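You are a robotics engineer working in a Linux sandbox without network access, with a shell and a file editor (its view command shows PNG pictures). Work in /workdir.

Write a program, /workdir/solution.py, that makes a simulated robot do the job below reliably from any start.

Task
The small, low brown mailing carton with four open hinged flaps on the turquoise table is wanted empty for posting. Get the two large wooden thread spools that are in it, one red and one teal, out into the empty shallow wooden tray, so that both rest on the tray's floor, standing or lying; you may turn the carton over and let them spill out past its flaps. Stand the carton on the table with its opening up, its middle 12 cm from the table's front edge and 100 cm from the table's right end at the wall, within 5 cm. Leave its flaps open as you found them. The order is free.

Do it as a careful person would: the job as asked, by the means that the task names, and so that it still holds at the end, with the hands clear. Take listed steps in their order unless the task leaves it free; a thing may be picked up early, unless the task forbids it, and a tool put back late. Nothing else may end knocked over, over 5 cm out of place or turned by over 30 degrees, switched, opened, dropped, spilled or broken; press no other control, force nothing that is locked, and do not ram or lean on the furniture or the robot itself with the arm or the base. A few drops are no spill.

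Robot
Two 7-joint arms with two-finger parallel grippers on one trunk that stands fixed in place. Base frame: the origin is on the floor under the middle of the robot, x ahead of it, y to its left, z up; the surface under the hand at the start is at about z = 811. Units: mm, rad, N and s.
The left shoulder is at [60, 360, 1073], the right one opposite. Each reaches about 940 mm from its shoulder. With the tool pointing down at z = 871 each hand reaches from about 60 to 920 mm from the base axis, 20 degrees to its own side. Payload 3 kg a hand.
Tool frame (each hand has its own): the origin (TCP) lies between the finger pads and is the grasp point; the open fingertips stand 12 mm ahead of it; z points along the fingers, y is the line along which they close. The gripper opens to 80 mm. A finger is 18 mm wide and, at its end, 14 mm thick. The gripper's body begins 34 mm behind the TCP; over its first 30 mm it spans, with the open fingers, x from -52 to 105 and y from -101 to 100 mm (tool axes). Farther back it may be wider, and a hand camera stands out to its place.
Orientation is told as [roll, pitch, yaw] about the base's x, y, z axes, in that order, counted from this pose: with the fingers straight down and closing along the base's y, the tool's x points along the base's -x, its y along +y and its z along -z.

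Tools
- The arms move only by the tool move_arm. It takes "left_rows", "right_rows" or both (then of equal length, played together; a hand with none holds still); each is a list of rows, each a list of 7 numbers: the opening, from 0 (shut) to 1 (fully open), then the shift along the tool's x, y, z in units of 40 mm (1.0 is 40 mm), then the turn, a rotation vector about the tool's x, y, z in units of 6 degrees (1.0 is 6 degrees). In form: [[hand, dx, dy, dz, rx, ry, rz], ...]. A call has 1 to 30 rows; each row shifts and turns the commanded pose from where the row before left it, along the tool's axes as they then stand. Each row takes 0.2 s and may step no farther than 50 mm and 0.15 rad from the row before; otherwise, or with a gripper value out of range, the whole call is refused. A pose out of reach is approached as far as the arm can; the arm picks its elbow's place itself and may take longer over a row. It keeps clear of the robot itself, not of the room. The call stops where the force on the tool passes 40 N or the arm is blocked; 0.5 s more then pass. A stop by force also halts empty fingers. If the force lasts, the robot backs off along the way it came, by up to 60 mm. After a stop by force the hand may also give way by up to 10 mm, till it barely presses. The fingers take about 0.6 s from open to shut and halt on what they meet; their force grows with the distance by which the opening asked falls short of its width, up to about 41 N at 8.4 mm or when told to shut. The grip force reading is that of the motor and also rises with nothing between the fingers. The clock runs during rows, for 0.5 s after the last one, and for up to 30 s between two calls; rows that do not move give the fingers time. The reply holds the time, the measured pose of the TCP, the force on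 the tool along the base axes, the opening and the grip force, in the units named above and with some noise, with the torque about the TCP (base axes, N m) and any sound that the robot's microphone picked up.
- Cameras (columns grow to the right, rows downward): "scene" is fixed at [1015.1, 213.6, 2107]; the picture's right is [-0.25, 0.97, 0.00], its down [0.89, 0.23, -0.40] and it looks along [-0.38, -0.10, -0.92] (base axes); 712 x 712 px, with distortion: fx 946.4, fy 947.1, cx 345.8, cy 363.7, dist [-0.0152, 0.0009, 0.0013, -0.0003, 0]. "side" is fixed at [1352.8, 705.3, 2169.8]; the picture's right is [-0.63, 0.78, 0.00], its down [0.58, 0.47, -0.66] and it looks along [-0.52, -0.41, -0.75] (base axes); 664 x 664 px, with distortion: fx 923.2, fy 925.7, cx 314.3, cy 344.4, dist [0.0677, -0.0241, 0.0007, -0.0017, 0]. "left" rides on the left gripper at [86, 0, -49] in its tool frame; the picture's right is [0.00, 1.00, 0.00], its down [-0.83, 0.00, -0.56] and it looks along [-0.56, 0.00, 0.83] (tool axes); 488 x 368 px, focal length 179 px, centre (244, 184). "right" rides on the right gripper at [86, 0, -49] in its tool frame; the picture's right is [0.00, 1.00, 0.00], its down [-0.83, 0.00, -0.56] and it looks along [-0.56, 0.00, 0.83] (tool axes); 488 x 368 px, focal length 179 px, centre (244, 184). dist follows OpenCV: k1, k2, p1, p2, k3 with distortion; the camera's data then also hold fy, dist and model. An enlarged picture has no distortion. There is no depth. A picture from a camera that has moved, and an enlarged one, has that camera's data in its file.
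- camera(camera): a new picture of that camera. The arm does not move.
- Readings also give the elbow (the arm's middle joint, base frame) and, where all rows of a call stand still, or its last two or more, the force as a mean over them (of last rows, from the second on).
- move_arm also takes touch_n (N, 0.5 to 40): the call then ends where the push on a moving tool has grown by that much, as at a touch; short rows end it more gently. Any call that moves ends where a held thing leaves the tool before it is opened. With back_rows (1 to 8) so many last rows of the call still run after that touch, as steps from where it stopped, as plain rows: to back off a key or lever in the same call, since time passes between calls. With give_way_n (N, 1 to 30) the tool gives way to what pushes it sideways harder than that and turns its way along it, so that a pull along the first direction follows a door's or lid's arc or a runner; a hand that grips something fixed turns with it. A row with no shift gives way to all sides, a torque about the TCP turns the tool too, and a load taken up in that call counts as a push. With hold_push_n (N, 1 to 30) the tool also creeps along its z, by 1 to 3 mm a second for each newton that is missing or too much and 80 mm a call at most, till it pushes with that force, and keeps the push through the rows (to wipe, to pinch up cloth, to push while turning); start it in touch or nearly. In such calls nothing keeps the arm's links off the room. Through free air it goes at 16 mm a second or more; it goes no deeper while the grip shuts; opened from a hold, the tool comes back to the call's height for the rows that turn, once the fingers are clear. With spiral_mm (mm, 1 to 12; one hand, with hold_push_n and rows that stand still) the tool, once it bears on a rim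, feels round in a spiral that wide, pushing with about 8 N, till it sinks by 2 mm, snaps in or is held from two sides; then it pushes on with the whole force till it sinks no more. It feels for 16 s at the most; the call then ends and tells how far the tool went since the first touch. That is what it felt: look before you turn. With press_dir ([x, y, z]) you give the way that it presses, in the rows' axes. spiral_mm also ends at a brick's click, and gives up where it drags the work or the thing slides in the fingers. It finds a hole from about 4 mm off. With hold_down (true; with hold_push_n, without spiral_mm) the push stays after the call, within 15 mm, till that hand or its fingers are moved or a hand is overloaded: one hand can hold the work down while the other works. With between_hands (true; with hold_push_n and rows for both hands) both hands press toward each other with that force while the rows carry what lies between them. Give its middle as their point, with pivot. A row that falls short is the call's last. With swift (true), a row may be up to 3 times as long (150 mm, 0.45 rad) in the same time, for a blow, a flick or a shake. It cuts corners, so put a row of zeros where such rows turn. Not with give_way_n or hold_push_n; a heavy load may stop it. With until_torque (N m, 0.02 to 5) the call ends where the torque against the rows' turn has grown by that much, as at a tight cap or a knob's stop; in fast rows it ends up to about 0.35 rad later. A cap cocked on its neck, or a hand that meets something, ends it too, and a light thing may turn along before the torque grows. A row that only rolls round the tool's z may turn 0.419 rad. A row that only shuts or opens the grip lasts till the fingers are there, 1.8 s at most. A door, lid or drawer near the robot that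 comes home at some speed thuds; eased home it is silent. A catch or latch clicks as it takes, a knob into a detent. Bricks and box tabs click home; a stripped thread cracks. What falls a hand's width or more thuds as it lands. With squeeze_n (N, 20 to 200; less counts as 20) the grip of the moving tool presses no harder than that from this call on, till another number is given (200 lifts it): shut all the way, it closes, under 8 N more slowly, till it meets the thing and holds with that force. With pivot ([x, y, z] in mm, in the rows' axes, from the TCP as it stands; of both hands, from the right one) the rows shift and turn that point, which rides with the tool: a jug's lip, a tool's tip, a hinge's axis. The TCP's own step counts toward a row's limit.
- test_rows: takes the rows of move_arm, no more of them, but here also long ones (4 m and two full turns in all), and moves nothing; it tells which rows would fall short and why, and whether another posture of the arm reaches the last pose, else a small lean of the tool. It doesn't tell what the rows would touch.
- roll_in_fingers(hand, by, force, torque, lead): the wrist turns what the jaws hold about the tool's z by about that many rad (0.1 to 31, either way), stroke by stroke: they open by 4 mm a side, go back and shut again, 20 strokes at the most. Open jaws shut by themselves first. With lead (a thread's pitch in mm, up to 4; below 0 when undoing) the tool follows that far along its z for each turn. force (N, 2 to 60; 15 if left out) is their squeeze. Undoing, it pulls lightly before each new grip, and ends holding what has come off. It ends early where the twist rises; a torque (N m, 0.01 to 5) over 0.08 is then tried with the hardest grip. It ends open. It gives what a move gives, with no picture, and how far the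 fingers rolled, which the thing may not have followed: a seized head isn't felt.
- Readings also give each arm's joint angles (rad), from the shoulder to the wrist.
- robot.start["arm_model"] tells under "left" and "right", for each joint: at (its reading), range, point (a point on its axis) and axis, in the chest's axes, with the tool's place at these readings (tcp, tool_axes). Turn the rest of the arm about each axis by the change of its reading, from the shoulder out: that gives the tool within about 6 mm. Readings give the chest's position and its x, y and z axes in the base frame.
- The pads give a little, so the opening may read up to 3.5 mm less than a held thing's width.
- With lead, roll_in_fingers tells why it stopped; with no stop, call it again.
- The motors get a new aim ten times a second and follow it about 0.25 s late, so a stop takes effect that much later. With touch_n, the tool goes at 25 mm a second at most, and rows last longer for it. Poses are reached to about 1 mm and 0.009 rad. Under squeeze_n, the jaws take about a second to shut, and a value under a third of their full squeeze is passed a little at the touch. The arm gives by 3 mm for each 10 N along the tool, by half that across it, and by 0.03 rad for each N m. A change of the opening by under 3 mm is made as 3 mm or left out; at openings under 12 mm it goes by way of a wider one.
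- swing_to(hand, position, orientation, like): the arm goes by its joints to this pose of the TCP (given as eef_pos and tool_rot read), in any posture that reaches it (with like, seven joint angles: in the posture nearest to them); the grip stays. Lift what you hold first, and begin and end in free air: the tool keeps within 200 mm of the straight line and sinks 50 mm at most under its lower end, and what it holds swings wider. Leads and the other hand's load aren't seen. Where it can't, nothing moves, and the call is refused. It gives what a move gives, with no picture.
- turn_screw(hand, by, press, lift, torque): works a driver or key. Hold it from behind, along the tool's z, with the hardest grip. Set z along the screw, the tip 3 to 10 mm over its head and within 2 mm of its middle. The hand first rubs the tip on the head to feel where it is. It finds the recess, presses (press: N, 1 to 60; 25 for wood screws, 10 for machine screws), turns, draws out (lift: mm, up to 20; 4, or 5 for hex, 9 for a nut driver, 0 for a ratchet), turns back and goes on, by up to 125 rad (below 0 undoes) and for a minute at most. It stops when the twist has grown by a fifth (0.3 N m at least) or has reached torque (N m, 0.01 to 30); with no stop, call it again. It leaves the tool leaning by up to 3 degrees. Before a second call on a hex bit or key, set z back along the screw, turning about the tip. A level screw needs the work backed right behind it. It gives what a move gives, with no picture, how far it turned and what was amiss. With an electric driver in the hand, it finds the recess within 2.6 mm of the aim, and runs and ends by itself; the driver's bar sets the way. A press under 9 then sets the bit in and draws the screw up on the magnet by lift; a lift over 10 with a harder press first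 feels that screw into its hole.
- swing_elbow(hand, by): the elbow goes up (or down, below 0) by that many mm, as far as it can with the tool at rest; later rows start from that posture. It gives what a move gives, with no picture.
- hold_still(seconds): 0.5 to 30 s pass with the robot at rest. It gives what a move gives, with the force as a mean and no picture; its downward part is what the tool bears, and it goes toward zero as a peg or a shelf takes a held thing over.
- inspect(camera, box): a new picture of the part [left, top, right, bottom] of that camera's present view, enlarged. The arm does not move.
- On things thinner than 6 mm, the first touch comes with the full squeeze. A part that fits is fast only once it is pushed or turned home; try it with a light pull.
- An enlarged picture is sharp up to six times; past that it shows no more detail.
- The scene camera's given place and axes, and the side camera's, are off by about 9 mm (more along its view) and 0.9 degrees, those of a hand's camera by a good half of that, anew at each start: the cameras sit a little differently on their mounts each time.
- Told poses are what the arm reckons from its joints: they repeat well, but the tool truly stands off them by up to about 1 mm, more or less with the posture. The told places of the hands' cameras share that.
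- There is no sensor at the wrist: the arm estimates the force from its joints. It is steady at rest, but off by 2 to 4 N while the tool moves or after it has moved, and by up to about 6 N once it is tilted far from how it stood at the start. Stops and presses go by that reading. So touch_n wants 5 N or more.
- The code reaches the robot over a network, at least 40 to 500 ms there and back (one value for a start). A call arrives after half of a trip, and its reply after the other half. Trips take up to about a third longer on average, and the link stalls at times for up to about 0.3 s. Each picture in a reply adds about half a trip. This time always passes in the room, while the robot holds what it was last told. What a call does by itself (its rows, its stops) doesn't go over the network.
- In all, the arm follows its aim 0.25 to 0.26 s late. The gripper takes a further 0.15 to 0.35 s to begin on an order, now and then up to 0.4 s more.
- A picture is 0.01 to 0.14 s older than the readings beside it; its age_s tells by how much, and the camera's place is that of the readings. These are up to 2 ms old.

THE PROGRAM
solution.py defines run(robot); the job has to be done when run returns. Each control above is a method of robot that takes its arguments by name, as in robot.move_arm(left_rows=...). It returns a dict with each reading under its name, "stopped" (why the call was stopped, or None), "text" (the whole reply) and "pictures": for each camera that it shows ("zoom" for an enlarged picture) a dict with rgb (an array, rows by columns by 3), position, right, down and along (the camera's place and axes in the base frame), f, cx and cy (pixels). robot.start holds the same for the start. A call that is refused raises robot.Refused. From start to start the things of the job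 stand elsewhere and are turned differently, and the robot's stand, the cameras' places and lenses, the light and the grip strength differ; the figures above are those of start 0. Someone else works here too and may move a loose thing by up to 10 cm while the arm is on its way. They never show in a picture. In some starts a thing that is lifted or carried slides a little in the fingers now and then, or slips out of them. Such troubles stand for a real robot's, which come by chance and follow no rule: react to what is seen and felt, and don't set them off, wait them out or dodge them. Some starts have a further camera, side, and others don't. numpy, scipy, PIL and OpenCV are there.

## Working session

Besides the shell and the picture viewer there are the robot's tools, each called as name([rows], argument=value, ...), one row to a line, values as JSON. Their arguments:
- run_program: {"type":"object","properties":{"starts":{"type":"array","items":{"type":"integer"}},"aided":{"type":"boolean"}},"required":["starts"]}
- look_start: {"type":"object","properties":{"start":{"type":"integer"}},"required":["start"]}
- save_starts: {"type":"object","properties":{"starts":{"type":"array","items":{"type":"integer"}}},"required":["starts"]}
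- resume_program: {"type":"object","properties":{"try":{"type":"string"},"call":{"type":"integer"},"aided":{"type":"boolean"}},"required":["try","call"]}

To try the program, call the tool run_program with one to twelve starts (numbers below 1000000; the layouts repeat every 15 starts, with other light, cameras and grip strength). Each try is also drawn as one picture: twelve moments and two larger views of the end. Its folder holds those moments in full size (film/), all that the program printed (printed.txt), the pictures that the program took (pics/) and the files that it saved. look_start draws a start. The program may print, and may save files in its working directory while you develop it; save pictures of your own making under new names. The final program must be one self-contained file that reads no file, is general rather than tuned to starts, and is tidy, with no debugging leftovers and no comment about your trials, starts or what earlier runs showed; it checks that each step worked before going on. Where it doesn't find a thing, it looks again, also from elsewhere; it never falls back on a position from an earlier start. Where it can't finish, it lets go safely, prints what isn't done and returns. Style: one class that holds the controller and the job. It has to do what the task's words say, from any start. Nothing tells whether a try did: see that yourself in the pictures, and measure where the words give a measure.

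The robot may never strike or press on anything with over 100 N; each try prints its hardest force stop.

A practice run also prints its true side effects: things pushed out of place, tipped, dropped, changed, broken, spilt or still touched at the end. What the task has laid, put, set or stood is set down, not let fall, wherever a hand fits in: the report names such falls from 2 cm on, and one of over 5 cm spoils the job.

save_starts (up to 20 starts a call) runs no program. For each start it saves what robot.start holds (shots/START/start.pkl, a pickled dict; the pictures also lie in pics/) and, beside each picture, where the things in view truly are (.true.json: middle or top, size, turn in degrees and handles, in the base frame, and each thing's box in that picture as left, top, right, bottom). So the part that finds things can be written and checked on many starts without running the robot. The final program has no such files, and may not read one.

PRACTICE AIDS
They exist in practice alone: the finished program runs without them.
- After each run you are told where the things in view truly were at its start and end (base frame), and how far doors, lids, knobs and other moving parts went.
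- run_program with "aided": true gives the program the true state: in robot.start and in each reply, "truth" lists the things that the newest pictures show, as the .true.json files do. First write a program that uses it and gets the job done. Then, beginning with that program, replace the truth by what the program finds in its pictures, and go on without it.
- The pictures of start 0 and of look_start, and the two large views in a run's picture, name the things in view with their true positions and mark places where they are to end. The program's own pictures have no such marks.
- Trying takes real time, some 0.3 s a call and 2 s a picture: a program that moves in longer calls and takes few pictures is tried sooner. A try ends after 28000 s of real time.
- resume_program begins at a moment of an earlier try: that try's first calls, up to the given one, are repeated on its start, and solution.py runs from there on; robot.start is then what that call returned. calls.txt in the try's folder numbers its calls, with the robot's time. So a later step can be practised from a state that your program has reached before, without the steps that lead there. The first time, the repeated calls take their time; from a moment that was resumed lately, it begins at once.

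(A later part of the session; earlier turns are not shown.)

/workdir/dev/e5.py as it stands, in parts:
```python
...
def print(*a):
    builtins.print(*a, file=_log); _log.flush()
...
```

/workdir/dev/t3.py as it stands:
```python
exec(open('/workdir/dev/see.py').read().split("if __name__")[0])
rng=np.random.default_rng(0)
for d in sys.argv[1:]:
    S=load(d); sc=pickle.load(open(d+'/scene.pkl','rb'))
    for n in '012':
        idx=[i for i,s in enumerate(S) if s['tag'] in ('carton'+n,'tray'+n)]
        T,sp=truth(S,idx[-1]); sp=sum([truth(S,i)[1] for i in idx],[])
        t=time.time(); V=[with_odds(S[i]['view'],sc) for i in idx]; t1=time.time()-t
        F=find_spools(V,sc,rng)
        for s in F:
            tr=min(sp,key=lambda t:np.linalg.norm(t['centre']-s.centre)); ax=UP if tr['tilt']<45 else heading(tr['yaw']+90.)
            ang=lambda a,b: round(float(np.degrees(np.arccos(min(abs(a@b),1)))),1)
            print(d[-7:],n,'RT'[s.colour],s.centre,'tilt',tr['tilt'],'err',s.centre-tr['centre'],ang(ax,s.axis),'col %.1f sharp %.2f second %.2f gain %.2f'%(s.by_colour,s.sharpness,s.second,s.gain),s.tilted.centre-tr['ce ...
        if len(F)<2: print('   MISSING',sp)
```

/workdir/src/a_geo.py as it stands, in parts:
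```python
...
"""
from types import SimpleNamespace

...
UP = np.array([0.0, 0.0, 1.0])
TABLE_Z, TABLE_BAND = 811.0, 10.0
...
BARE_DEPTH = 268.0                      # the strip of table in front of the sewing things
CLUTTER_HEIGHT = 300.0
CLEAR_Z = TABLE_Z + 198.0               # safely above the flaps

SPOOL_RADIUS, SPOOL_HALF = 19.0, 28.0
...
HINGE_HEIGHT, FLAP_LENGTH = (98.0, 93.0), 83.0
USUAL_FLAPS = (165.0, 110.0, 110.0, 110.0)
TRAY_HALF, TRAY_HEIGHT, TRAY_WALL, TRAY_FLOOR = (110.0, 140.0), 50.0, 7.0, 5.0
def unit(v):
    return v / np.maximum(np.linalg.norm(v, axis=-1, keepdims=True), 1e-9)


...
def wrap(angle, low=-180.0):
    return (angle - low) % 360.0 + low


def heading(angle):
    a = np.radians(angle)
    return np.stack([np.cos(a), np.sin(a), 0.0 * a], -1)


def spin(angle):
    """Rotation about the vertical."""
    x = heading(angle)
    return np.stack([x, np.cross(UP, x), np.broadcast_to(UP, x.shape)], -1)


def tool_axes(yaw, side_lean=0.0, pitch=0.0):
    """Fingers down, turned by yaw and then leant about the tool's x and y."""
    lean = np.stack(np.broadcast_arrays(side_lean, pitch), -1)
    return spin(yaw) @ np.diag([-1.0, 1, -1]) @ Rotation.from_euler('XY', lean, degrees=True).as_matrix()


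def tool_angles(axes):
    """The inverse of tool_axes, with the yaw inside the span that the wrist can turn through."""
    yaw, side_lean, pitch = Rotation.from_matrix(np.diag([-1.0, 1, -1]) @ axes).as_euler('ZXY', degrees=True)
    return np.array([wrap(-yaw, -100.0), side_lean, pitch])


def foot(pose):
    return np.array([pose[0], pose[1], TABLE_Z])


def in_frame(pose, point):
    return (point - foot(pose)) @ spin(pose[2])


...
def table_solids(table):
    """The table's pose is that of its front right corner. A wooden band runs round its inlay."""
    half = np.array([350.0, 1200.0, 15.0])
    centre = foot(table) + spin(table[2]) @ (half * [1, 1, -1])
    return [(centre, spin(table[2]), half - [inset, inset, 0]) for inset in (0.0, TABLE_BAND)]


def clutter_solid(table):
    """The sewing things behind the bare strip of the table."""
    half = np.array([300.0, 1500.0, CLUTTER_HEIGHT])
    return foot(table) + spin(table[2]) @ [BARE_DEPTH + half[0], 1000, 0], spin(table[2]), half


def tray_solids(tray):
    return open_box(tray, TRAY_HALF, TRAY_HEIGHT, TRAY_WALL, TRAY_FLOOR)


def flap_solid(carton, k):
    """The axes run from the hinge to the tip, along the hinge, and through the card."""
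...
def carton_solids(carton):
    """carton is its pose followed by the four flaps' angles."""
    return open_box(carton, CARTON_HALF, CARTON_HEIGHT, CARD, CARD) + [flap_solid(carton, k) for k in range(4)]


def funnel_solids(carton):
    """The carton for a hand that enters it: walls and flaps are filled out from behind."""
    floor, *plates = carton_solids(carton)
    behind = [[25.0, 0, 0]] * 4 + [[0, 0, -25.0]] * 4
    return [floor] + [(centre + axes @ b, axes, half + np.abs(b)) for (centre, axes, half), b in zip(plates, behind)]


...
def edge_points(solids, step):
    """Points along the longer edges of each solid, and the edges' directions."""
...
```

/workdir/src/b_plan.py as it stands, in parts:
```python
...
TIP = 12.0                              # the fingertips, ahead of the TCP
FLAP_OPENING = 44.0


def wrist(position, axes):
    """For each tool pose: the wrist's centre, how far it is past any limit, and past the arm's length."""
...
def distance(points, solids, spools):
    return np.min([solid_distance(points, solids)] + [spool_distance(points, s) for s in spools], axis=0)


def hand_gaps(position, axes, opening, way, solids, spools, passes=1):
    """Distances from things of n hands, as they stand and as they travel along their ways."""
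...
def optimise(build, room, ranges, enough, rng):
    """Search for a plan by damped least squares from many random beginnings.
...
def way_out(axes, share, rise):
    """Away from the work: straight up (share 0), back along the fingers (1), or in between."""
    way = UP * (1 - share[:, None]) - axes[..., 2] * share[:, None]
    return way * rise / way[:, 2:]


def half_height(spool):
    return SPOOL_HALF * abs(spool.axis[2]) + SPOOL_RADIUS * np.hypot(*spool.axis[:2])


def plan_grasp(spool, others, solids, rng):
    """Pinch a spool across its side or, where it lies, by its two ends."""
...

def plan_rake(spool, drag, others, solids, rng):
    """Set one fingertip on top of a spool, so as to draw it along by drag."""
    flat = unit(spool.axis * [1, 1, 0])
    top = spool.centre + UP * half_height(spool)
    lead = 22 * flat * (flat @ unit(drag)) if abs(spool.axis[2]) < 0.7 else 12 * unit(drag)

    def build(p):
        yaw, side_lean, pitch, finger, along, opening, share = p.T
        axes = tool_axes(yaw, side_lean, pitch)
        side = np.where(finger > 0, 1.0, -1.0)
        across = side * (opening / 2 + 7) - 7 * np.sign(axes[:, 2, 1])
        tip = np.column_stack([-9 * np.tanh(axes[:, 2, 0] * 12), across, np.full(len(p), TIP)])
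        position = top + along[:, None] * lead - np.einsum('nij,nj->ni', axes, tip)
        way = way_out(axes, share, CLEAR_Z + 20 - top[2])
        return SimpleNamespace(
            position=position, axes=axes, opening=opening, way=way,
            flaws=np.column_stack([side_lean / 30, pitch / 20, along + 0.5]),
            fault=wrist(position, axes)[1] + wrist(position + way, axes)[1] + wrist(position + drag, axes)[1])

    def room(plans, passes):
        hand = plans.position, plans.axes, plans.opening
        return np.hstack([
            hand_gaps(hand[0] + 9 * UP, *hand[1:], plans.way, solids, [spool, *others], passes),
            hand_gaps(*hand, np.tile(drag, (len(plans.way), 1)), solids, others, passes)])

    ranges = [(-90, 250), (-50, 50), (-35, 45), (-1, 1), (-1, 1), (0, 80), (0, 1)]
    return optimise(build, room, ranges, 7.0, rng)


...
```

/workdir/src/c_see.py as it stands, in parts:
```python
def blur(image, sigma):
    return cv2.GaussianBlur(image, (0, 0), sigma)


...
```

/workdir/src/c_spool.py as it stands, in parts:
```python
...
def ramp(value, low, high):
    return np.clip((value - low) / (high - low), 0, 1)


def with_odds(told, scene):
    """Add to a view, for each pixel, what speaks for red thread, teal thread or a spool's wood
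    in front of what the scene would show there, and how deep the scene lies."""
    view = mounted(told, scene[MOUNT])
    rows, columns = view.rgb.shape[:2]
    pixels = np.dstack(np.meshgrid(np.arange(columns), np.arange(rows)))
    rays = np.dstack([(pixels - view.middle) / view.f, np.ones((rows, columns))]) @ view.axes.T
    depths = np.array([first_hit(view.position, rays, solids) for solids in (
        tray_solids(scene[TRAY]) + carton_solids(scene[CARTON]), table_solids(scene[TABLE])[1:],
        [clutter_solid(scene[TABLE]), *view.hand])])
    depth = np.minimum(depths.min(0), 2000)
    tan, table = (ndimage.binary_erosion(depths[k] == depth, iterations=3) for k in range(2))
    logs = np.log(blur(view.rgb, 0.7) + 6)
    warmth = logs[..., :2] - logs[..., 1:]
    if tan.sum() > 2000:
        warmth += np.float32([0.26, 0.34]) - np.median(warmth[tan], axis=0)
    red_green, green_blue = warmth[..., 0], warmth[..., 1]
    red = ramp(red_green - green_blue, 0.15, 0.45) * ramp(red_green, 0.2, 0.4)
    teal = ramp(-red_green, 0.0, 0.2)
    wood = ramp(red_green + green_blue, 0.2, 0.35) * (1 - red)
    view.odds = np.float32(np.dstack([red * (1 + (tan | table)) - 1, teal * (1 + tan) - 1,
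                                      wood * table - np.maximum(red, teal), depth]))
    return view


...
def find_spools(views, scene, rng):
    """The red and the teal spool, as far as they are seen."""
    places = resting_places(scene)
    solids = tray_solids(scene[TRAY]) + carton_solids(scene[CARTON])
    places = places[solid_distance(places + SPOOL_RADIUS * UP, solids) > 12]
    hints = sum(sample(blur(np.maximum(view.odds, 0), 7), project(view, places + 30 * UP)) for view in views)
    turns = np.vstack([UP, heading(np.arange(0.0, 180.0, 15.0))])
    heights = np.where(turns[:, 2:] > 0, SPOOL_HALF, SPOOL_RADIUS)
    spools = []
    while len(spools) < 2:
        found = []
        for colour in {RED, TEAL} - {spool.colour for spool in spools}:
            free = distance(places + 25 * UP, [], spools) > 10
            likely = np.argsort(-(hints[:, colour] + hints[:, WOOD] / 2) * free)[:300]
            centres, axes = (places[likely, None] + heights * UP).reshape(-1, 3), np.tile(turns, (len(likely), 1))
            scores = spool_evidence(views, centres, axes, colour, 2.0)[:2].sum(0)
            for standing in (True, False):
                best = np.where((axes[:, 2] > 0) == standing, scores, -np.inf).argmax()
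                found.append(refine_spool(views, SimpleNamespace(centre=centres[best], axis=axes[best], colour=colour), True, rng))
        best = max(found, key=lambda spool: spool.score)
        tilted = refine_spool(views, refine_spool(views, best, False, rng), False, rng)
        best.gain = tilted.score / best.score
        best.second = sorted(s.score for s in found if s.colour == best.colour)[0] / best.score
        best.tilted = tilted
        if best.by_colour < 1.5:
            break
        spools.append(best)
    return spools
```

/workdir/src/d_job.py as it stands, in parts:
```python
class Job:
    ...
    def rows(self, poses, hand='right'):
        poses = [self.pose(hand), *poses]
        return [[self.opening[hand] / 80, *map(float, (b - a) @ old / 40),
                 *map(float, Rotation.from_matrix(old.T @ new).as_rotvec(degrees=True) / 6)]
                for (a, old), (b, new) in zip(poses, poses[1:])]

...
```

```bash
cd /workdir && python3 - <<'E'
s=open('src/c_spool.py').read()
s=s.replace("""[red * (1 + (tan | table)) - 1, teal * (1 + tan) - 1,
                                      wood * table - np.maximum(red, teal), depth]""","""[red * (0.3 + (tan | table)) - 0.3, teal * (0.3 + tan) - 0.3,
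                                      wood * table - np.maximum(red, teal) / 2, depth]""")
s=s.replace("teal = ramp(-red_green, 0.0, 0.2)","teal = ramp(red_green, 0.05, -0.15) * ramp(logs[..., 0] - np.log(blur(view.rgb[..., 0], 10) + 6), 0.35, 0.15)")
s=s.replace("if best.by_colour < 1.5:","if best.by_colour < -100:")
open('src/c_spool.py','w').write(s)
s=open('dev/t3.py').read()
s=s.replace("print('   MISSING',sp)","print('   MISSING')")
s=s.replace("print(d[-7:],n,'RT'[s.colour],s.centre,'tilt',tr['tilt'],'err'","print(d[-2:],n,'RT'[s.colour],tr['tilt'],'err'").replace(",'t %.1f %.1f'%(t1,time.time()-t))",")").replace("'col %.1f sharp %.2f second %.2f gain %.2f'","'c %.1f s %.2f 2nd %.2f g %.2f'").replace(",s.tilted.centre-tr['centre'],ang(ax,s.tilted.axis)","")
open('dev/t3.py','w').write(s)
E
python3 dev/t3.py runs/014_start* | cut -c1-120
```

```text
t0 0 T 0 err [ 0.3 -0.2  0. ] 0.0 c 3.7 s 1.11 2nd 0.14 g 1.01
t0 0 R 0 err [ 0.3 -0.3  0. ] 0.0 c 4.3 s 1.07 2nd 0.19 g 1.03
t0 1 R 0 err [ 0.4 -0.4  0. ] 0.0 c 3.9 s 1.05 2nd 0.19 g 1.01
t0 1 T 0 err [-0.4 -0.4  0. ] 0.0 c 7.2 s 1.11 2nd 0.18 g 1.06
t0 2 R 90 err [0.6 1.  1. ] 1.3 c 44.6 s 1.00 2nd 0.22 g 1.00
t0 2 T 0 err [-0.1 -0.5  0. ] 0.0 c 6.9 s 1.13 2nd 0.21 g 1.08
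t1 0 R 0 err [-1.  -0.6  0. ] 0.0 c 9.4 s 1.04 2nd 0.25 g 1.01
t1 0 T 0 err [-0.6 -0.6  0. ] 0.0 c 3.6 s 1.17 2nd 0.15 g 1.02
t1 1 R 0 err [-1.1 -0.5  0. ] 0.0 c 24.0 s 1.19 2nd 0.24 g 1.00
t1 1 T 0 err [-0.2 -1.   0. ] 0.0 c 9.3 s 1.19 2nd 0.17 g 1.01
t1 2 R 90 err [-1.  -0.3  1. ] 0.6 c 55.4 s 0.96 2nd 0.29 g 1.02
t1 2 T 0 err [-0.3 -1.1  0. ] 0.0 c 8.7 s 1.18 2nd 0.17 g 1.02
t2 0 T 0 err [-0.6  0.5  0. ] 0.0 c 2.4 s 1.14 2nd 0.17 g 1.06
t2 0 R 0 err [-0.5  0.5  0. ] 0.0 c 3.4 s 1.05 2nd 0.19 g 1.11
t2 1 T 90 err [-0.5  2.4  1. ] 0.8 c 41.7 s 0.91 2nd 0.26 g 1.02
t2 1 R 0 err [-0.2  0.5  0. ] 0.0 c 3.3 s 1.09 2nd 0.21 g 1.07
t2 2 T 90 err [-0.5  2.2  1. ] 0.5 c 41.8 s 0.91 2nd 0.27 g 1.02
t2 2 R 0 err [0.3 0.2 0. ] 0.0 c 9.1 s 1.11 2nd 0.34 g 1.10
t3 0 T 0 err [-0.5  0.7  0. ] 0.0 c 1.4 s 1.12 2nd 0.16 g 1.08
t3 0 R 0 err [-0.4  0.7  0. ] 0.0 c 2.8 s 1.04 2nd 0.18 g 1.09
t3 1 T 90 err [-1.3  0.6  1. ] 0.5 c 44.0 s 0.90 2nd 0.26 g 1.01
t3 1 R 0 err [-0.7  1.   0. ] 0.0 c 2.3 s 1.02 2nd 0.22 g 1.11
t3 2 R 0 err [0.2 0.7 0. ] 0.0 c 72.0 s 0.88 2nd 0.20 g 1.03
t3 2 T 90 err [-1.1  0.6  1. ] 0.1 c 44.3 s 0.90 2nd 0.27 g 1.04
t5 0 R 0 err [0.8 0.1 0. ] 0.0 c 3.7 s 1.18 2nd 0.17 g 1.04
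t5 0 T 0 err [0.  0.1 0. ] 0.0 c 1.0 s 1.18 2nd 0.20 g 1.03
t5 1 T 90 err [0.1 0.5 1. ] 0.3 c 44.0 s 0.93 2nd 0.27 g 1.02
t5 1 R 0 err [0.8 0.1 0. ] 0.0 c 4.0 s 1.15 2nd 0.24 g 1.04
t5 2 T 90 err [0.  0.3 1. ] 0.1 c 44.2 s 0.95 2nd 0.28 g 1.00
t5 2 R 0 err [0.2 0.3 0. ] 0.0 c 10.0 s 1.20 2nd 0.16 g 1.04
t8 0 T 0 err [ 0.3 -0.7  0. ] 0.0 c 2.5 s 1.20 2nd 0.22 g 1.03
t8 0 R 0 err [ 0.6 -0.6  0. ] 0.0 c 3.9 s 1.12 2nd 0.15 g 1.02
t8 1 T 90 err [0.5 0.3 1. ] 0.3 c 42.5 s 1.05 2nd 0.21 g 1.01
t8 1 R 0 err [ 0.7 -0.4  0. ] 0.0 c 3.7 s 1.17 2nd 0.20 g 0.99
t8 2 R 0 err [ 0.1 -0.9  0. ] 0.0 c 79.2 s 0.92 2nd 0.22 g 1.03
t8 2 T 90 err [0.6 0.2 1. ] 0.1 c 43.3 s 0.99 2nd 0.24 g 1.03
```

```bash
cd /workdir
python3 - <<'E'
s=open('src/a_geo.py').read()
s=s.replace('''def tray_solids(tray):''','''def wall_solid(table):
    """The wall at the table's right end, with the things that stand along it."""
    return foot(table) + spin(table[2]) @ [0, WALL_ROOM - 300, 0], spin(table[2]), np.array([900.0, 300.0, 900.0])


def tray_solids(tray):''')
s=s.replace("CLUTTER_HEIGHT = 300.0\n","CLUTTER_HEIGHT, WALL_ROOM = 300.0, 170.0\n")
open('src/a_geo.py','w').write(s)

s=open('src/b_plan.py').read()
a=s.index('def plan_rake')
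s=s[:a]+'''def plan_rake(spool, shift, others, solids, rng):
    """Set one fingertip on top of a spool, so as to draw it part of the way through shift.

    A lying spool slides along its axis but rolls across it, out from under the finger, and a
    standing one tips: so the stroke is limited.
    """
    ahead = unit(shift)
    if abs(spool.axis[2]) > 0.7:
        along, across, spans = ahead, np.cross(UP, ahead), [(-15, 6), (-8, 8)]
        stroke = 50 * ahead
    else:
        along, across = (v * (1 if v @ ahead > 0 else -1) for v in (spool.axis, unit(np.cross(UP, spool.axis))))
        spans = [(-18, 16 - 10 * along @ ahead), (-8, 3)]
        stroke = (shift @ along * along + 2 * shift @ across * across) * [1, 1, 0]
        stroke *= min(1, 40 / max(stroke @ across, 1), 70 / np.linalg.norm(stroke))
    top = spool.centre + UP * (SPOOL_HALF if abs(spool.axis[2]) > 0.7 else SPOOL_RADIUS) / max(abs(spool.axis[2]), np.hypot(*spool.axis[:2]))

    def build(p):
        yaw, side_lean, pitch, finger, lengthwise, crosswise, opening, share = p.T
        axes = tool_axes(yaw, side_lean, pitch)
        edge = np.sign(finger) * (opening / 2 + 7) - 7 * np.tanh(axes[:, 2, 1] * 12)
        tip = np.column_stack([-9 * np.tanh(axes[:, 2, 0] * 12), edge, np.full(len(p), TIP)])
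        position = top + np.outer(lengthwise, along) + np.outer(crosswise, across) - np.einsum('nij,nj->ni', axes, tip)
        position += HOVER * UP
        way = way_out(axes, share, CLEAR_Z - top[2] + 2 * half_height(spool))
        return SimpleNamespace(
            position=position, axes=axes, opening=opening, way=way, stroke=np.tile(stroke, (len(p), 1)),
            flaws=np.column_stack([side_lean / 30, pitch / 12, (lengthwise + 8) / 8, (crosswise + 3) / 4]),
            fault=wrist(position, axes)[1] + wrist(position + way, axes)[1] + wrist(position + stroke, axes)[1])

    def room(plans, passes):
        hand = plans.axes, plans.opening
        return np.hstack([hand_gaps(plans.position, *hand, plans.way, solids, [spool, *others], passes),
                          hand_gaps(plans.position - HOVER * UP, *hand, plans.stroke, solids, others, passes)])

    return optimise(build, room, [(-90, 250), (-50, 50), (-35, 45), (-1, 1), *spans, (0, 80), (0, 1)], 7.0, rng)


def plan_setting(spool, grasp, tray, others, solids, rng):
    """Where and how to set a grasped spool down. The hand leans as it did, as far as there is room."""
    held_centre, held_axis = (spool.centre - grasp.position) @ grasp.axes, spool.axis @ grasp.axes
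    held_centre[1] = 0
    angles = tool_angles(grasp.axes)

    def build(p):
        x, y, yaw, side_change, pitch_change = p.T
        axes = tool_axes(yaw, angles[1] + side_change, angles[2] + pitch_change)
        upright = np.minimum(np.abs(axes[:, 2] @ held_axis), 1)
        height = SPOOL_HALF * upright + SPOOL_RADIUS * np.sqrt(1 - upright ** 2)
        centre = foot(tray) + np.column_stack([x, y, TRAY_FLOOR + height]) @ spin(tray[2]).T
        position = centre - axes @ held_centre
        way = way_out(axes, np.ones(len(p)), CLEAR_Z - TABLE_Z)
        tilt = np.degrees(np.minimum(np.arcsin(upright), np.arccos(upright)))
        near = [np.maximum(85 - np.linalg.norm(centre - s.centre, axis=1), 0) / 4 for s in others]
        return SimpleNamespace(
            position=position, axes=axes, opening=np.full(len(p), 80.0), way=way, centre=centre,
            flaws=np.column_stack([x / 40, y / 60, wrap(yaw - angles[0]) / 60, side_change / 12, pitch_change / 12, tilt / 5, *near]),
            fault=wrist(position, axes)[1] + wrist(position + way, axes)[1])

    def room(plans, passes):
        column = plans.centre[:, None] + np.linspace(0, 1, 12)[:, None] * plans.way[:, None]
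        return np.hstack([hand_gaps(plans.position, plans.axes, plans.opening, plans.way, solids, others, passes),
                          hand_gaps(plans.position, plans.axes, plans.opening, 0 * plans.way, tray_solids(tray)[:1], [], 0) + 8,
                          distance(column, solids, others) - SPOOL_HALF])

    x, y = np.array(TRAY_HALF) - TRAY_WALL - 45
    return optimise(build, room, [(-x, x), (-y, y), (-90, 250), (-25, 25), (-25, 25)], 14.0, rng)


def plan_slide(carton, goal, table, solids, spools):
    """The carton's states on its way over the table to the goal, with a detour where it needs room."""
    goal = np.array([*goal[:2], carton[2] + wrap(goal[2] - carton[2]), *carton[3:]])
    outline = in_frame(carton, edge_points(carton_solids(carton), 12)[0])
    options = []
    for offset in [(x, y, 0) for x in range(0, -61, -15) for y in (0, 25, 50, 90)]:
        detour = np.r_[spin(table[2]) @ offset, np.zeros(4)]
        corners = [carton, carton + detour, goal + detour, goal]
        legs = [np.linspace(a, b, int(np.ceil(np.linalg.norm((b - a)[:3] * [1, 1, 3]) / 14)) + 1)[1:]
                for a, b in zip(corners, corners[1:])]
        path = np.vstack([carton, *legs])
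        gaps = np.array([distance(foot(p) + outline @ spin(p[2]).T, solids, spools).min() for p in path])
        depths = np.array([in_frame(table, foot(p))[0] for p in path])
        if gaps.min() >= min(8, gaps[0] - 1, gaps[-1] - 1) and depths.min() >= min(55, depths[0]):
            options.append(path)
    return min(options, key=len, default=None)


def plan_flap_holds(path, flaps, skews, solids, spools):
    """Ways of taking a flap between the fingers and going with it through the carton's states, best first."""
    plans = []
    for k in flaps:
        centres, frames, _ = map(np.array, zip(*[flap_solid(carton, k) for carton in path]))
        for flip, shift, skew, pitch in product((-1, 1), (-55, 0, 55), skews, (-45, -25, 0, 25, 45)):
            lean = Rotation.from_euler('XY', [skew, pitch], degrees=True).as_matrix()
            axes = frames @ np.array([[0, 0, -1], [flip, 0, 0], [0, -flip, 0]]) @ lean
            positions = centres + frames @ [FLAP_LENGTH / 2 - 12, shift, 0]
            ways = 75 * frames[..., 0]
            rise = np.maximum(CLEAR_Z + 45 - positions[:, 2:] - ways[:, 2:], 0) * UP
            yaws = [tool_angles(a)[0] for a in axes]
            if np.ptp(yaws) > 200 or (wrist(positions, axes)[1] + wrist(positions + ways + rise, axes)[1]).any():
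                continue
            opening = np.full(len(path), FLAP_OPENING)
            own = min(hand_gaps(positions[[i]], axes[[i]], opening[[i]], ways[[i]], carton_solids(path[i]), [], 4).min() for i in (0, -1))
            other = hand_gaps(positions[::2], axes[::2], opening[::2], ways[::2], solids, spools).min()
            plans.append(SimpleNamespace(
                position=positions[0], axes=axes[0], opening=FLAP_OPENING, way=ways[0], gap=min(own, other + 6),
                poses=list(zip(positions, axes)), way_back=ways[-1],
                cost=abs(shift) / 55 + abs(pitch) / 25 + abs(skew) / 10 + max(20 - other, 0) / 8))
    return sorted(plans, key=lambda plan: plan.cost)
'''
s=s.replace("FLAP_OPENING = 44.0","FLAP_OPENING = 44.0\nHOVER = 9.0                             # a raking fingertip begins to feel this far above the spool")
open('src/b_plan.py','w').write(s)
s=open('src/a_geo.py').read()
s=s.replace("from types import","from itertools import product\nfrom types import")
open('src/a_geo.py','w').write(s)
E
cat > dev/cov.py <<'E'
import sys,time
for f in ('a_geo','b_plan'): exec(open('/workdir/src/%s.py'%f).read())
LAY={0:((840,-50),(602,88,-181)),1:((840,-100),(604,3,-92)),2:((890,-50),(640,136,-180)),3:((790,-50),(550,124,-182)),5:((890,-50),(643,137,89)),8:((890,-100),(660,60,-180))}
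def world(n,handy=False):
    T,c=LAY[n]; table=np.array([T[0]-350,T[1]-700,0.]); tray=np.array([T[0]-225,T[1]-170,0.]); carton=np.array([*c,*USUAL_FLAPS],float)
    if handy: carton[:2]=table[0]+80,tray[1]+295
    return table,tray,carton
def solids(table,tray,carton,give=0):
    c=carton.copy(); c[[4,6]]+=give
    return [table_solids(table)[0],clutter_solid(table),wall_solid(table),*tray_solids(tray),*funnel_solids(c)]
def best(plans): return max([p.gap for p in plans[:3]],default=-99)
if __name__=='__main__':
    rng=np.random.default_rng(0)
    table,tray,carton=world(int(sys.argv[1]),len(sys.argv)>2)
    print('layout',sys.argv[1:],'rows v=+max,0,-max; columns u=-max,-65,-40,0,40,65,max')
    for name,h in (('stand',None),('across',0.),('45',45.),('along',90.)):
        ax=UP if h is None else heading(h); ext=np.array([SPOOL_HALF*abs(ax[i])+SPOOL_RADIUS*np.sqrt(1-ax[i]**2) for i in range(3)])
        lim=np.array([81,116])-ext[:2]; rows=[]
        for v in (lim[0]-1,0,1-lim[0]):
            row=''
            for u in (1-lim[1],-65,-40,0,40,65,lim[1]-1):
                s=SimpleNamespace(centre=foot(carton)+spin(carton[2])@[v,u,4+ext[2]],axis=spin(carton[2])@ax)
                shift=spin(carton[2])@[-v,-u,0.]
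                if best(plan_grasp(s,[],solids(table,tray,carton),rng))>=3.5: row+='P'
                elif np.linalg.norm(shift)<5: row+='X'
                elif best(plan_rake(s,shift,[],solids(table,tray,carton),rng))>=2.5: row+='r'
                elif best(plan_rake(s,shift,[],solids(table,tray,carton,25),rng))>=2.5: row+='f'
                else: row+='X'
            rows.append(row)
        print('%7s'%name,*rows,flush=True)
E
export OMP_NUM_THREADS=1; (time python3 dev/cov.py 0 > dev/cov0.txt) 2>&1 | grep real & python3 dev/cov.py 1 > dev/cov1.txt; wait; cat dev/cov0.txt dev/cov1.txt
```

```text
real	3m36.514s
layout ['0'] rows v=+max,0,-max; columns u=-max,-65,-40,0,40,65,max
  stand rPPPPrr fPPPPPr XfPPPrf
 across frPPPrr rrrPrrf XfXPPfr
     45 fXrPPfX ffPPPrf fXXPrrr
  along frrPrrX rrrPrrf XXrPXXX
layout ['1'] rows v=+max,0,-max; columns u=-max,-65,-40,0,40,65,max
  stand rPPPPrr rPPPPPr XfPPPfX
 across rrPPPrf rrrPrrr rrPPrXf
     45 XrrPPff rrPPPXf fXPPrXX
  along XrrPrrf rrrPrrr XfrPXXX
```

```bash
cd /workdir && cat > dev/cov2.py <<'E'
exec(open('/workdir/dev/cov.py').read().split("if __name__")[0])
np.set_printoptions(precision=0, suppress=True)
rng=np.random.default_rng(0)
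def spool(carton,h,v,u):
    ax=UP if h is None else heading(h); ext=np.array([SPOOL_HALF*abs(ax[i])+SPOOL_RADIUS*np.sqrt(1-ax[i]**2) for i in range(3)])
    lim=np.array([80,115])-ext[:2]; v,u=np.clip([v,u],-lim,lim)
    return SimpleNamespace(centre=foot(carton)+spin(carton[2])@[v,u,4+ext[2]],axis=spin(carton[2])@ax),spin(carton[2])@[-v,-u,0.]
cases=[(None,-99,-99),(0.,-99,-99),(0.,-99,-40),(45.,99,-65),(45.,99,99),(45.,-99,-65),(90.,99,99),(90.,-99,-99),(90.,-99,-65),(90.,-99,40),(90.,-99,65),(90.,-99,99)]
if __name__=='__main__':
  for h,v,u in cases[int(sys.argv[1])::2]:
    out=[]
    for handy,give,back in ((0,0,0),(0,25,0),(0,30,25),(1,30,25)):
        table,tray,carton=world(0,handy); s,shift=spool(carton,h,v,u); c=carton.copy(); c[5]+=back
        P=plan_rake(s,shift,[],solids(table,tray,c,give),rng)
        p=max(P[:3],key=lambda p:p.gap) if P else None
        out.append('%4.1f %s'%(p.gap,np.r_[tool_angles(p.axes),p.opening]) if p else 'none')
    print(h,v,u,*out,sep=' | ',flush=True)
E
export OMP_NUM_THREADS=1; python3 dev/cov2.py 0 > dev/cov0.txt & python3 dev/cov2.py 1 > dev/cov1.txt; wait; cat dev/cov0.txt dev/cov1.txt
```

```text
None | -99 | -99 | -10.8 [-40. -35.   8.  33.] |  1.6 [-38. -34.   3.  24.] |  2.5 [-34. -21.  -2.  49.] |  3.9 [-34. -19.  -2.  51.]
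0.0 | -99 | -40 |  1.2 [149.  -2.  28.  80.] |  1.0 [-20. -46. -12.  80.] |  5.0 [-16. -44. -13.  80.] |  1.9 [-18. -46. -13.  80.]
45.0 | 99 | 99 |  0.5 [128. -26.  22.   0.] |  3.1 [134. -20.  16.  13.] | -0.2 [140. -22.  11.  39.] |  3.2 [-46.  44.   2.  80.]
90.0 | 99 | 99 |  0.3 [-40.  44.   4.  80.] |  1.9 [-46.  43.   3.  80.] |  2.4 [-49.  44.   2.  80.] |  5.9 [ 4. 32. 22.  0.]
90.0 | -99 | -65 | -3.7 [167.  11.  37.  80.] | -1.9 [179.  -4.  44.  80.] |  3.8 [179.  -3.  30.  80.] |  0.4 [179.   9.  34.  80.]
90.0 | -99 | 65 | -2.7 [192. -12.  37.  80.] |  1.4 [155. -23.  45.  36.] |  6.1 [179. -31.  35.  17.] |  6.1 [179. -31.  35.  17.]
0.0 | -99 | -99 | -25.5 [-44. -35.  17.  33.] |  1.7 [-38. -34.  17.  32.] |  1.2 [-43. -34.  16.  42.] |  4.2 [-37. -32.  10.   0.]
45.0 | 99 | -65 |  0.8 [ 21. -18.  18.  80.] |  6.3 [ 26. -30.  11.  18.] |  6.3 [ 32. -25.  11.   9.] |  6.3 [ 31. -26.  11.  10.]
45.0 | -99 | -65 | -20.4 [-38. -41.   2.  29.] |  0.5 [-38. -41.   2.  35.] |  2.8 [-39. -34.   2.  23.] |  1.4 [-40. -37.   2.  22.]
90.0 | -99 | -99 | -8.2 [-40. -38.   6.   0.] | -8.5 [-40. -38.   5.   0.] | -0.1 [148.  42.  19.  80.] |  0.0 [148.  42.  20.  80.]
90.0 | -99 | 40 |  1.6 [153. -24.  45.  59.] |  0.1 [182. -28.  42.  50.] |  6.1 [195.   5.  26.  79.] |  6.0 [195.   5.  26.  79.]
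90.0 | -99 | 99 | -6.9 [40. 42.  7.  0.] | -9.4 [175. -37.  45.  12.] | -2.8 [178. -37.  39.   2.] | -1.2 [179. -36.  38.   3.]
```

```bash
cd /workdir && python3 - <<'E'
s=open('src/b_plan.py').read()
s=s.replace("[(-15, 6), (-8, 8)]","[(-15, 10), (-10, 10)]").replace("spans = [(-18, 16 - 10 * along @ ahead), (-8, 3)]","spans = [(-18, 22), (-8, 6)]")
s=s.replace("lengthwise, crosswise, opening, share = p.T","lengthwise, crosswise, length, opening, share = p.T")
s=s.replace("stroke=np.tile(stroke, (len(p), 1)),","stroke=np.outer(length, stroke),")
s=s.replace("(lengthwise + 8) / 8, (crosswise + 3) / 4]),","(lengthwise + 8) / 8, (crosswise + 3) / 4, 6 * (1 - length)]),")
s=s.replace("wrist(position + stroke, axes)[1])","wrist(position + np.outer(length, stroke), axes)[1])")
s=s.replace("*spans, (0, 80), (0, 1)], 7.0","*spans, (0.4, 1), (0, 80), (0, 1)], 6.0")
open('src/b_plan.py','w').write(s)
s=open('dev/cov.py').read()
s=s.replace("c[[4,6]]+=give","c[4:]+=give")
s=s.replace("""                elif best(plan_rake(s,shift,[],solids(table,tray,carton,25),rng))>=2.5: row+='f'
""","""                elif best(plan_rake(s,shift,[],solids(table,tray,carton,15),rng))>=2: row+='f'
                elif best(plan_rake(s,shift,[],solids(table,tray,carton,35),rng))>=0: row+='F'
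""")
open('dev/cov.py','w').write(s)
E
export OMP_NUM_THREADS=1; (python3 dev/cov.py 0;python3 dev/cov.py 2) > dev/cov0.txt & (python3 dev/cov.py 1; python3 dev/cov.py 5) > dev/cov1.txt; wait; cat dev/cov0.txt dev/cov1.txt
```

```text
Still running in the background as job /tmp/bash_jobs.1000/70d66f37a758 (pid 2808).
```

```bash
cd /workdir && cat dev/cov0.txt dev/cov1.txt
```

```text
layout ['0'] rows v=+max,0,-max; columns u=-max,-65,-40,0,40,65,max
  stand rPPPPrF rPPPPPr FFPPPff
 across frPPrrr frrPrrr FfFPPrr
     45 fFrPPfF frPPPrr XFFPrrF
  along ffrPrrr rrrPrrr XXrPfFF
layout ['2'] rows v=+max,0,-max; columns u=-max,-65,-40,0,40,65,max
  stand rPPPPrr fPPPPPr FfPPPfF
 across ffrPfrf rrrPrrr FfFPPFf
     45 FfrrrFr ffPPrrr FFFPfFF
  along ffrPrrF rrrPrrf XfrPfFF
layout ['1'] rows v=+max,0,-max; columns u=-max,-65,-40,0,40,65,max
  stand rPPPPrr rPPPPPr rFPPPff
 across rrPPPrr rrrPrrr rfPPFFf
     45 FFrPPfF rrPPPff rFPPrFF
  along rrrPrrf rrrPrrr FrrPfFX
layout ['5'] rows v=+max,0,-max; columns u=-max,-65,-40,0,40,65,max
  stand frPPPFr rPPPPPr FFFrrrF
 across FffFfff ffrPrrr FrFrrrf
     45 FFfffFF ffrPrfr FFFrrrf
  along FFFFrrf rrrXrrr FfrfrfF
```

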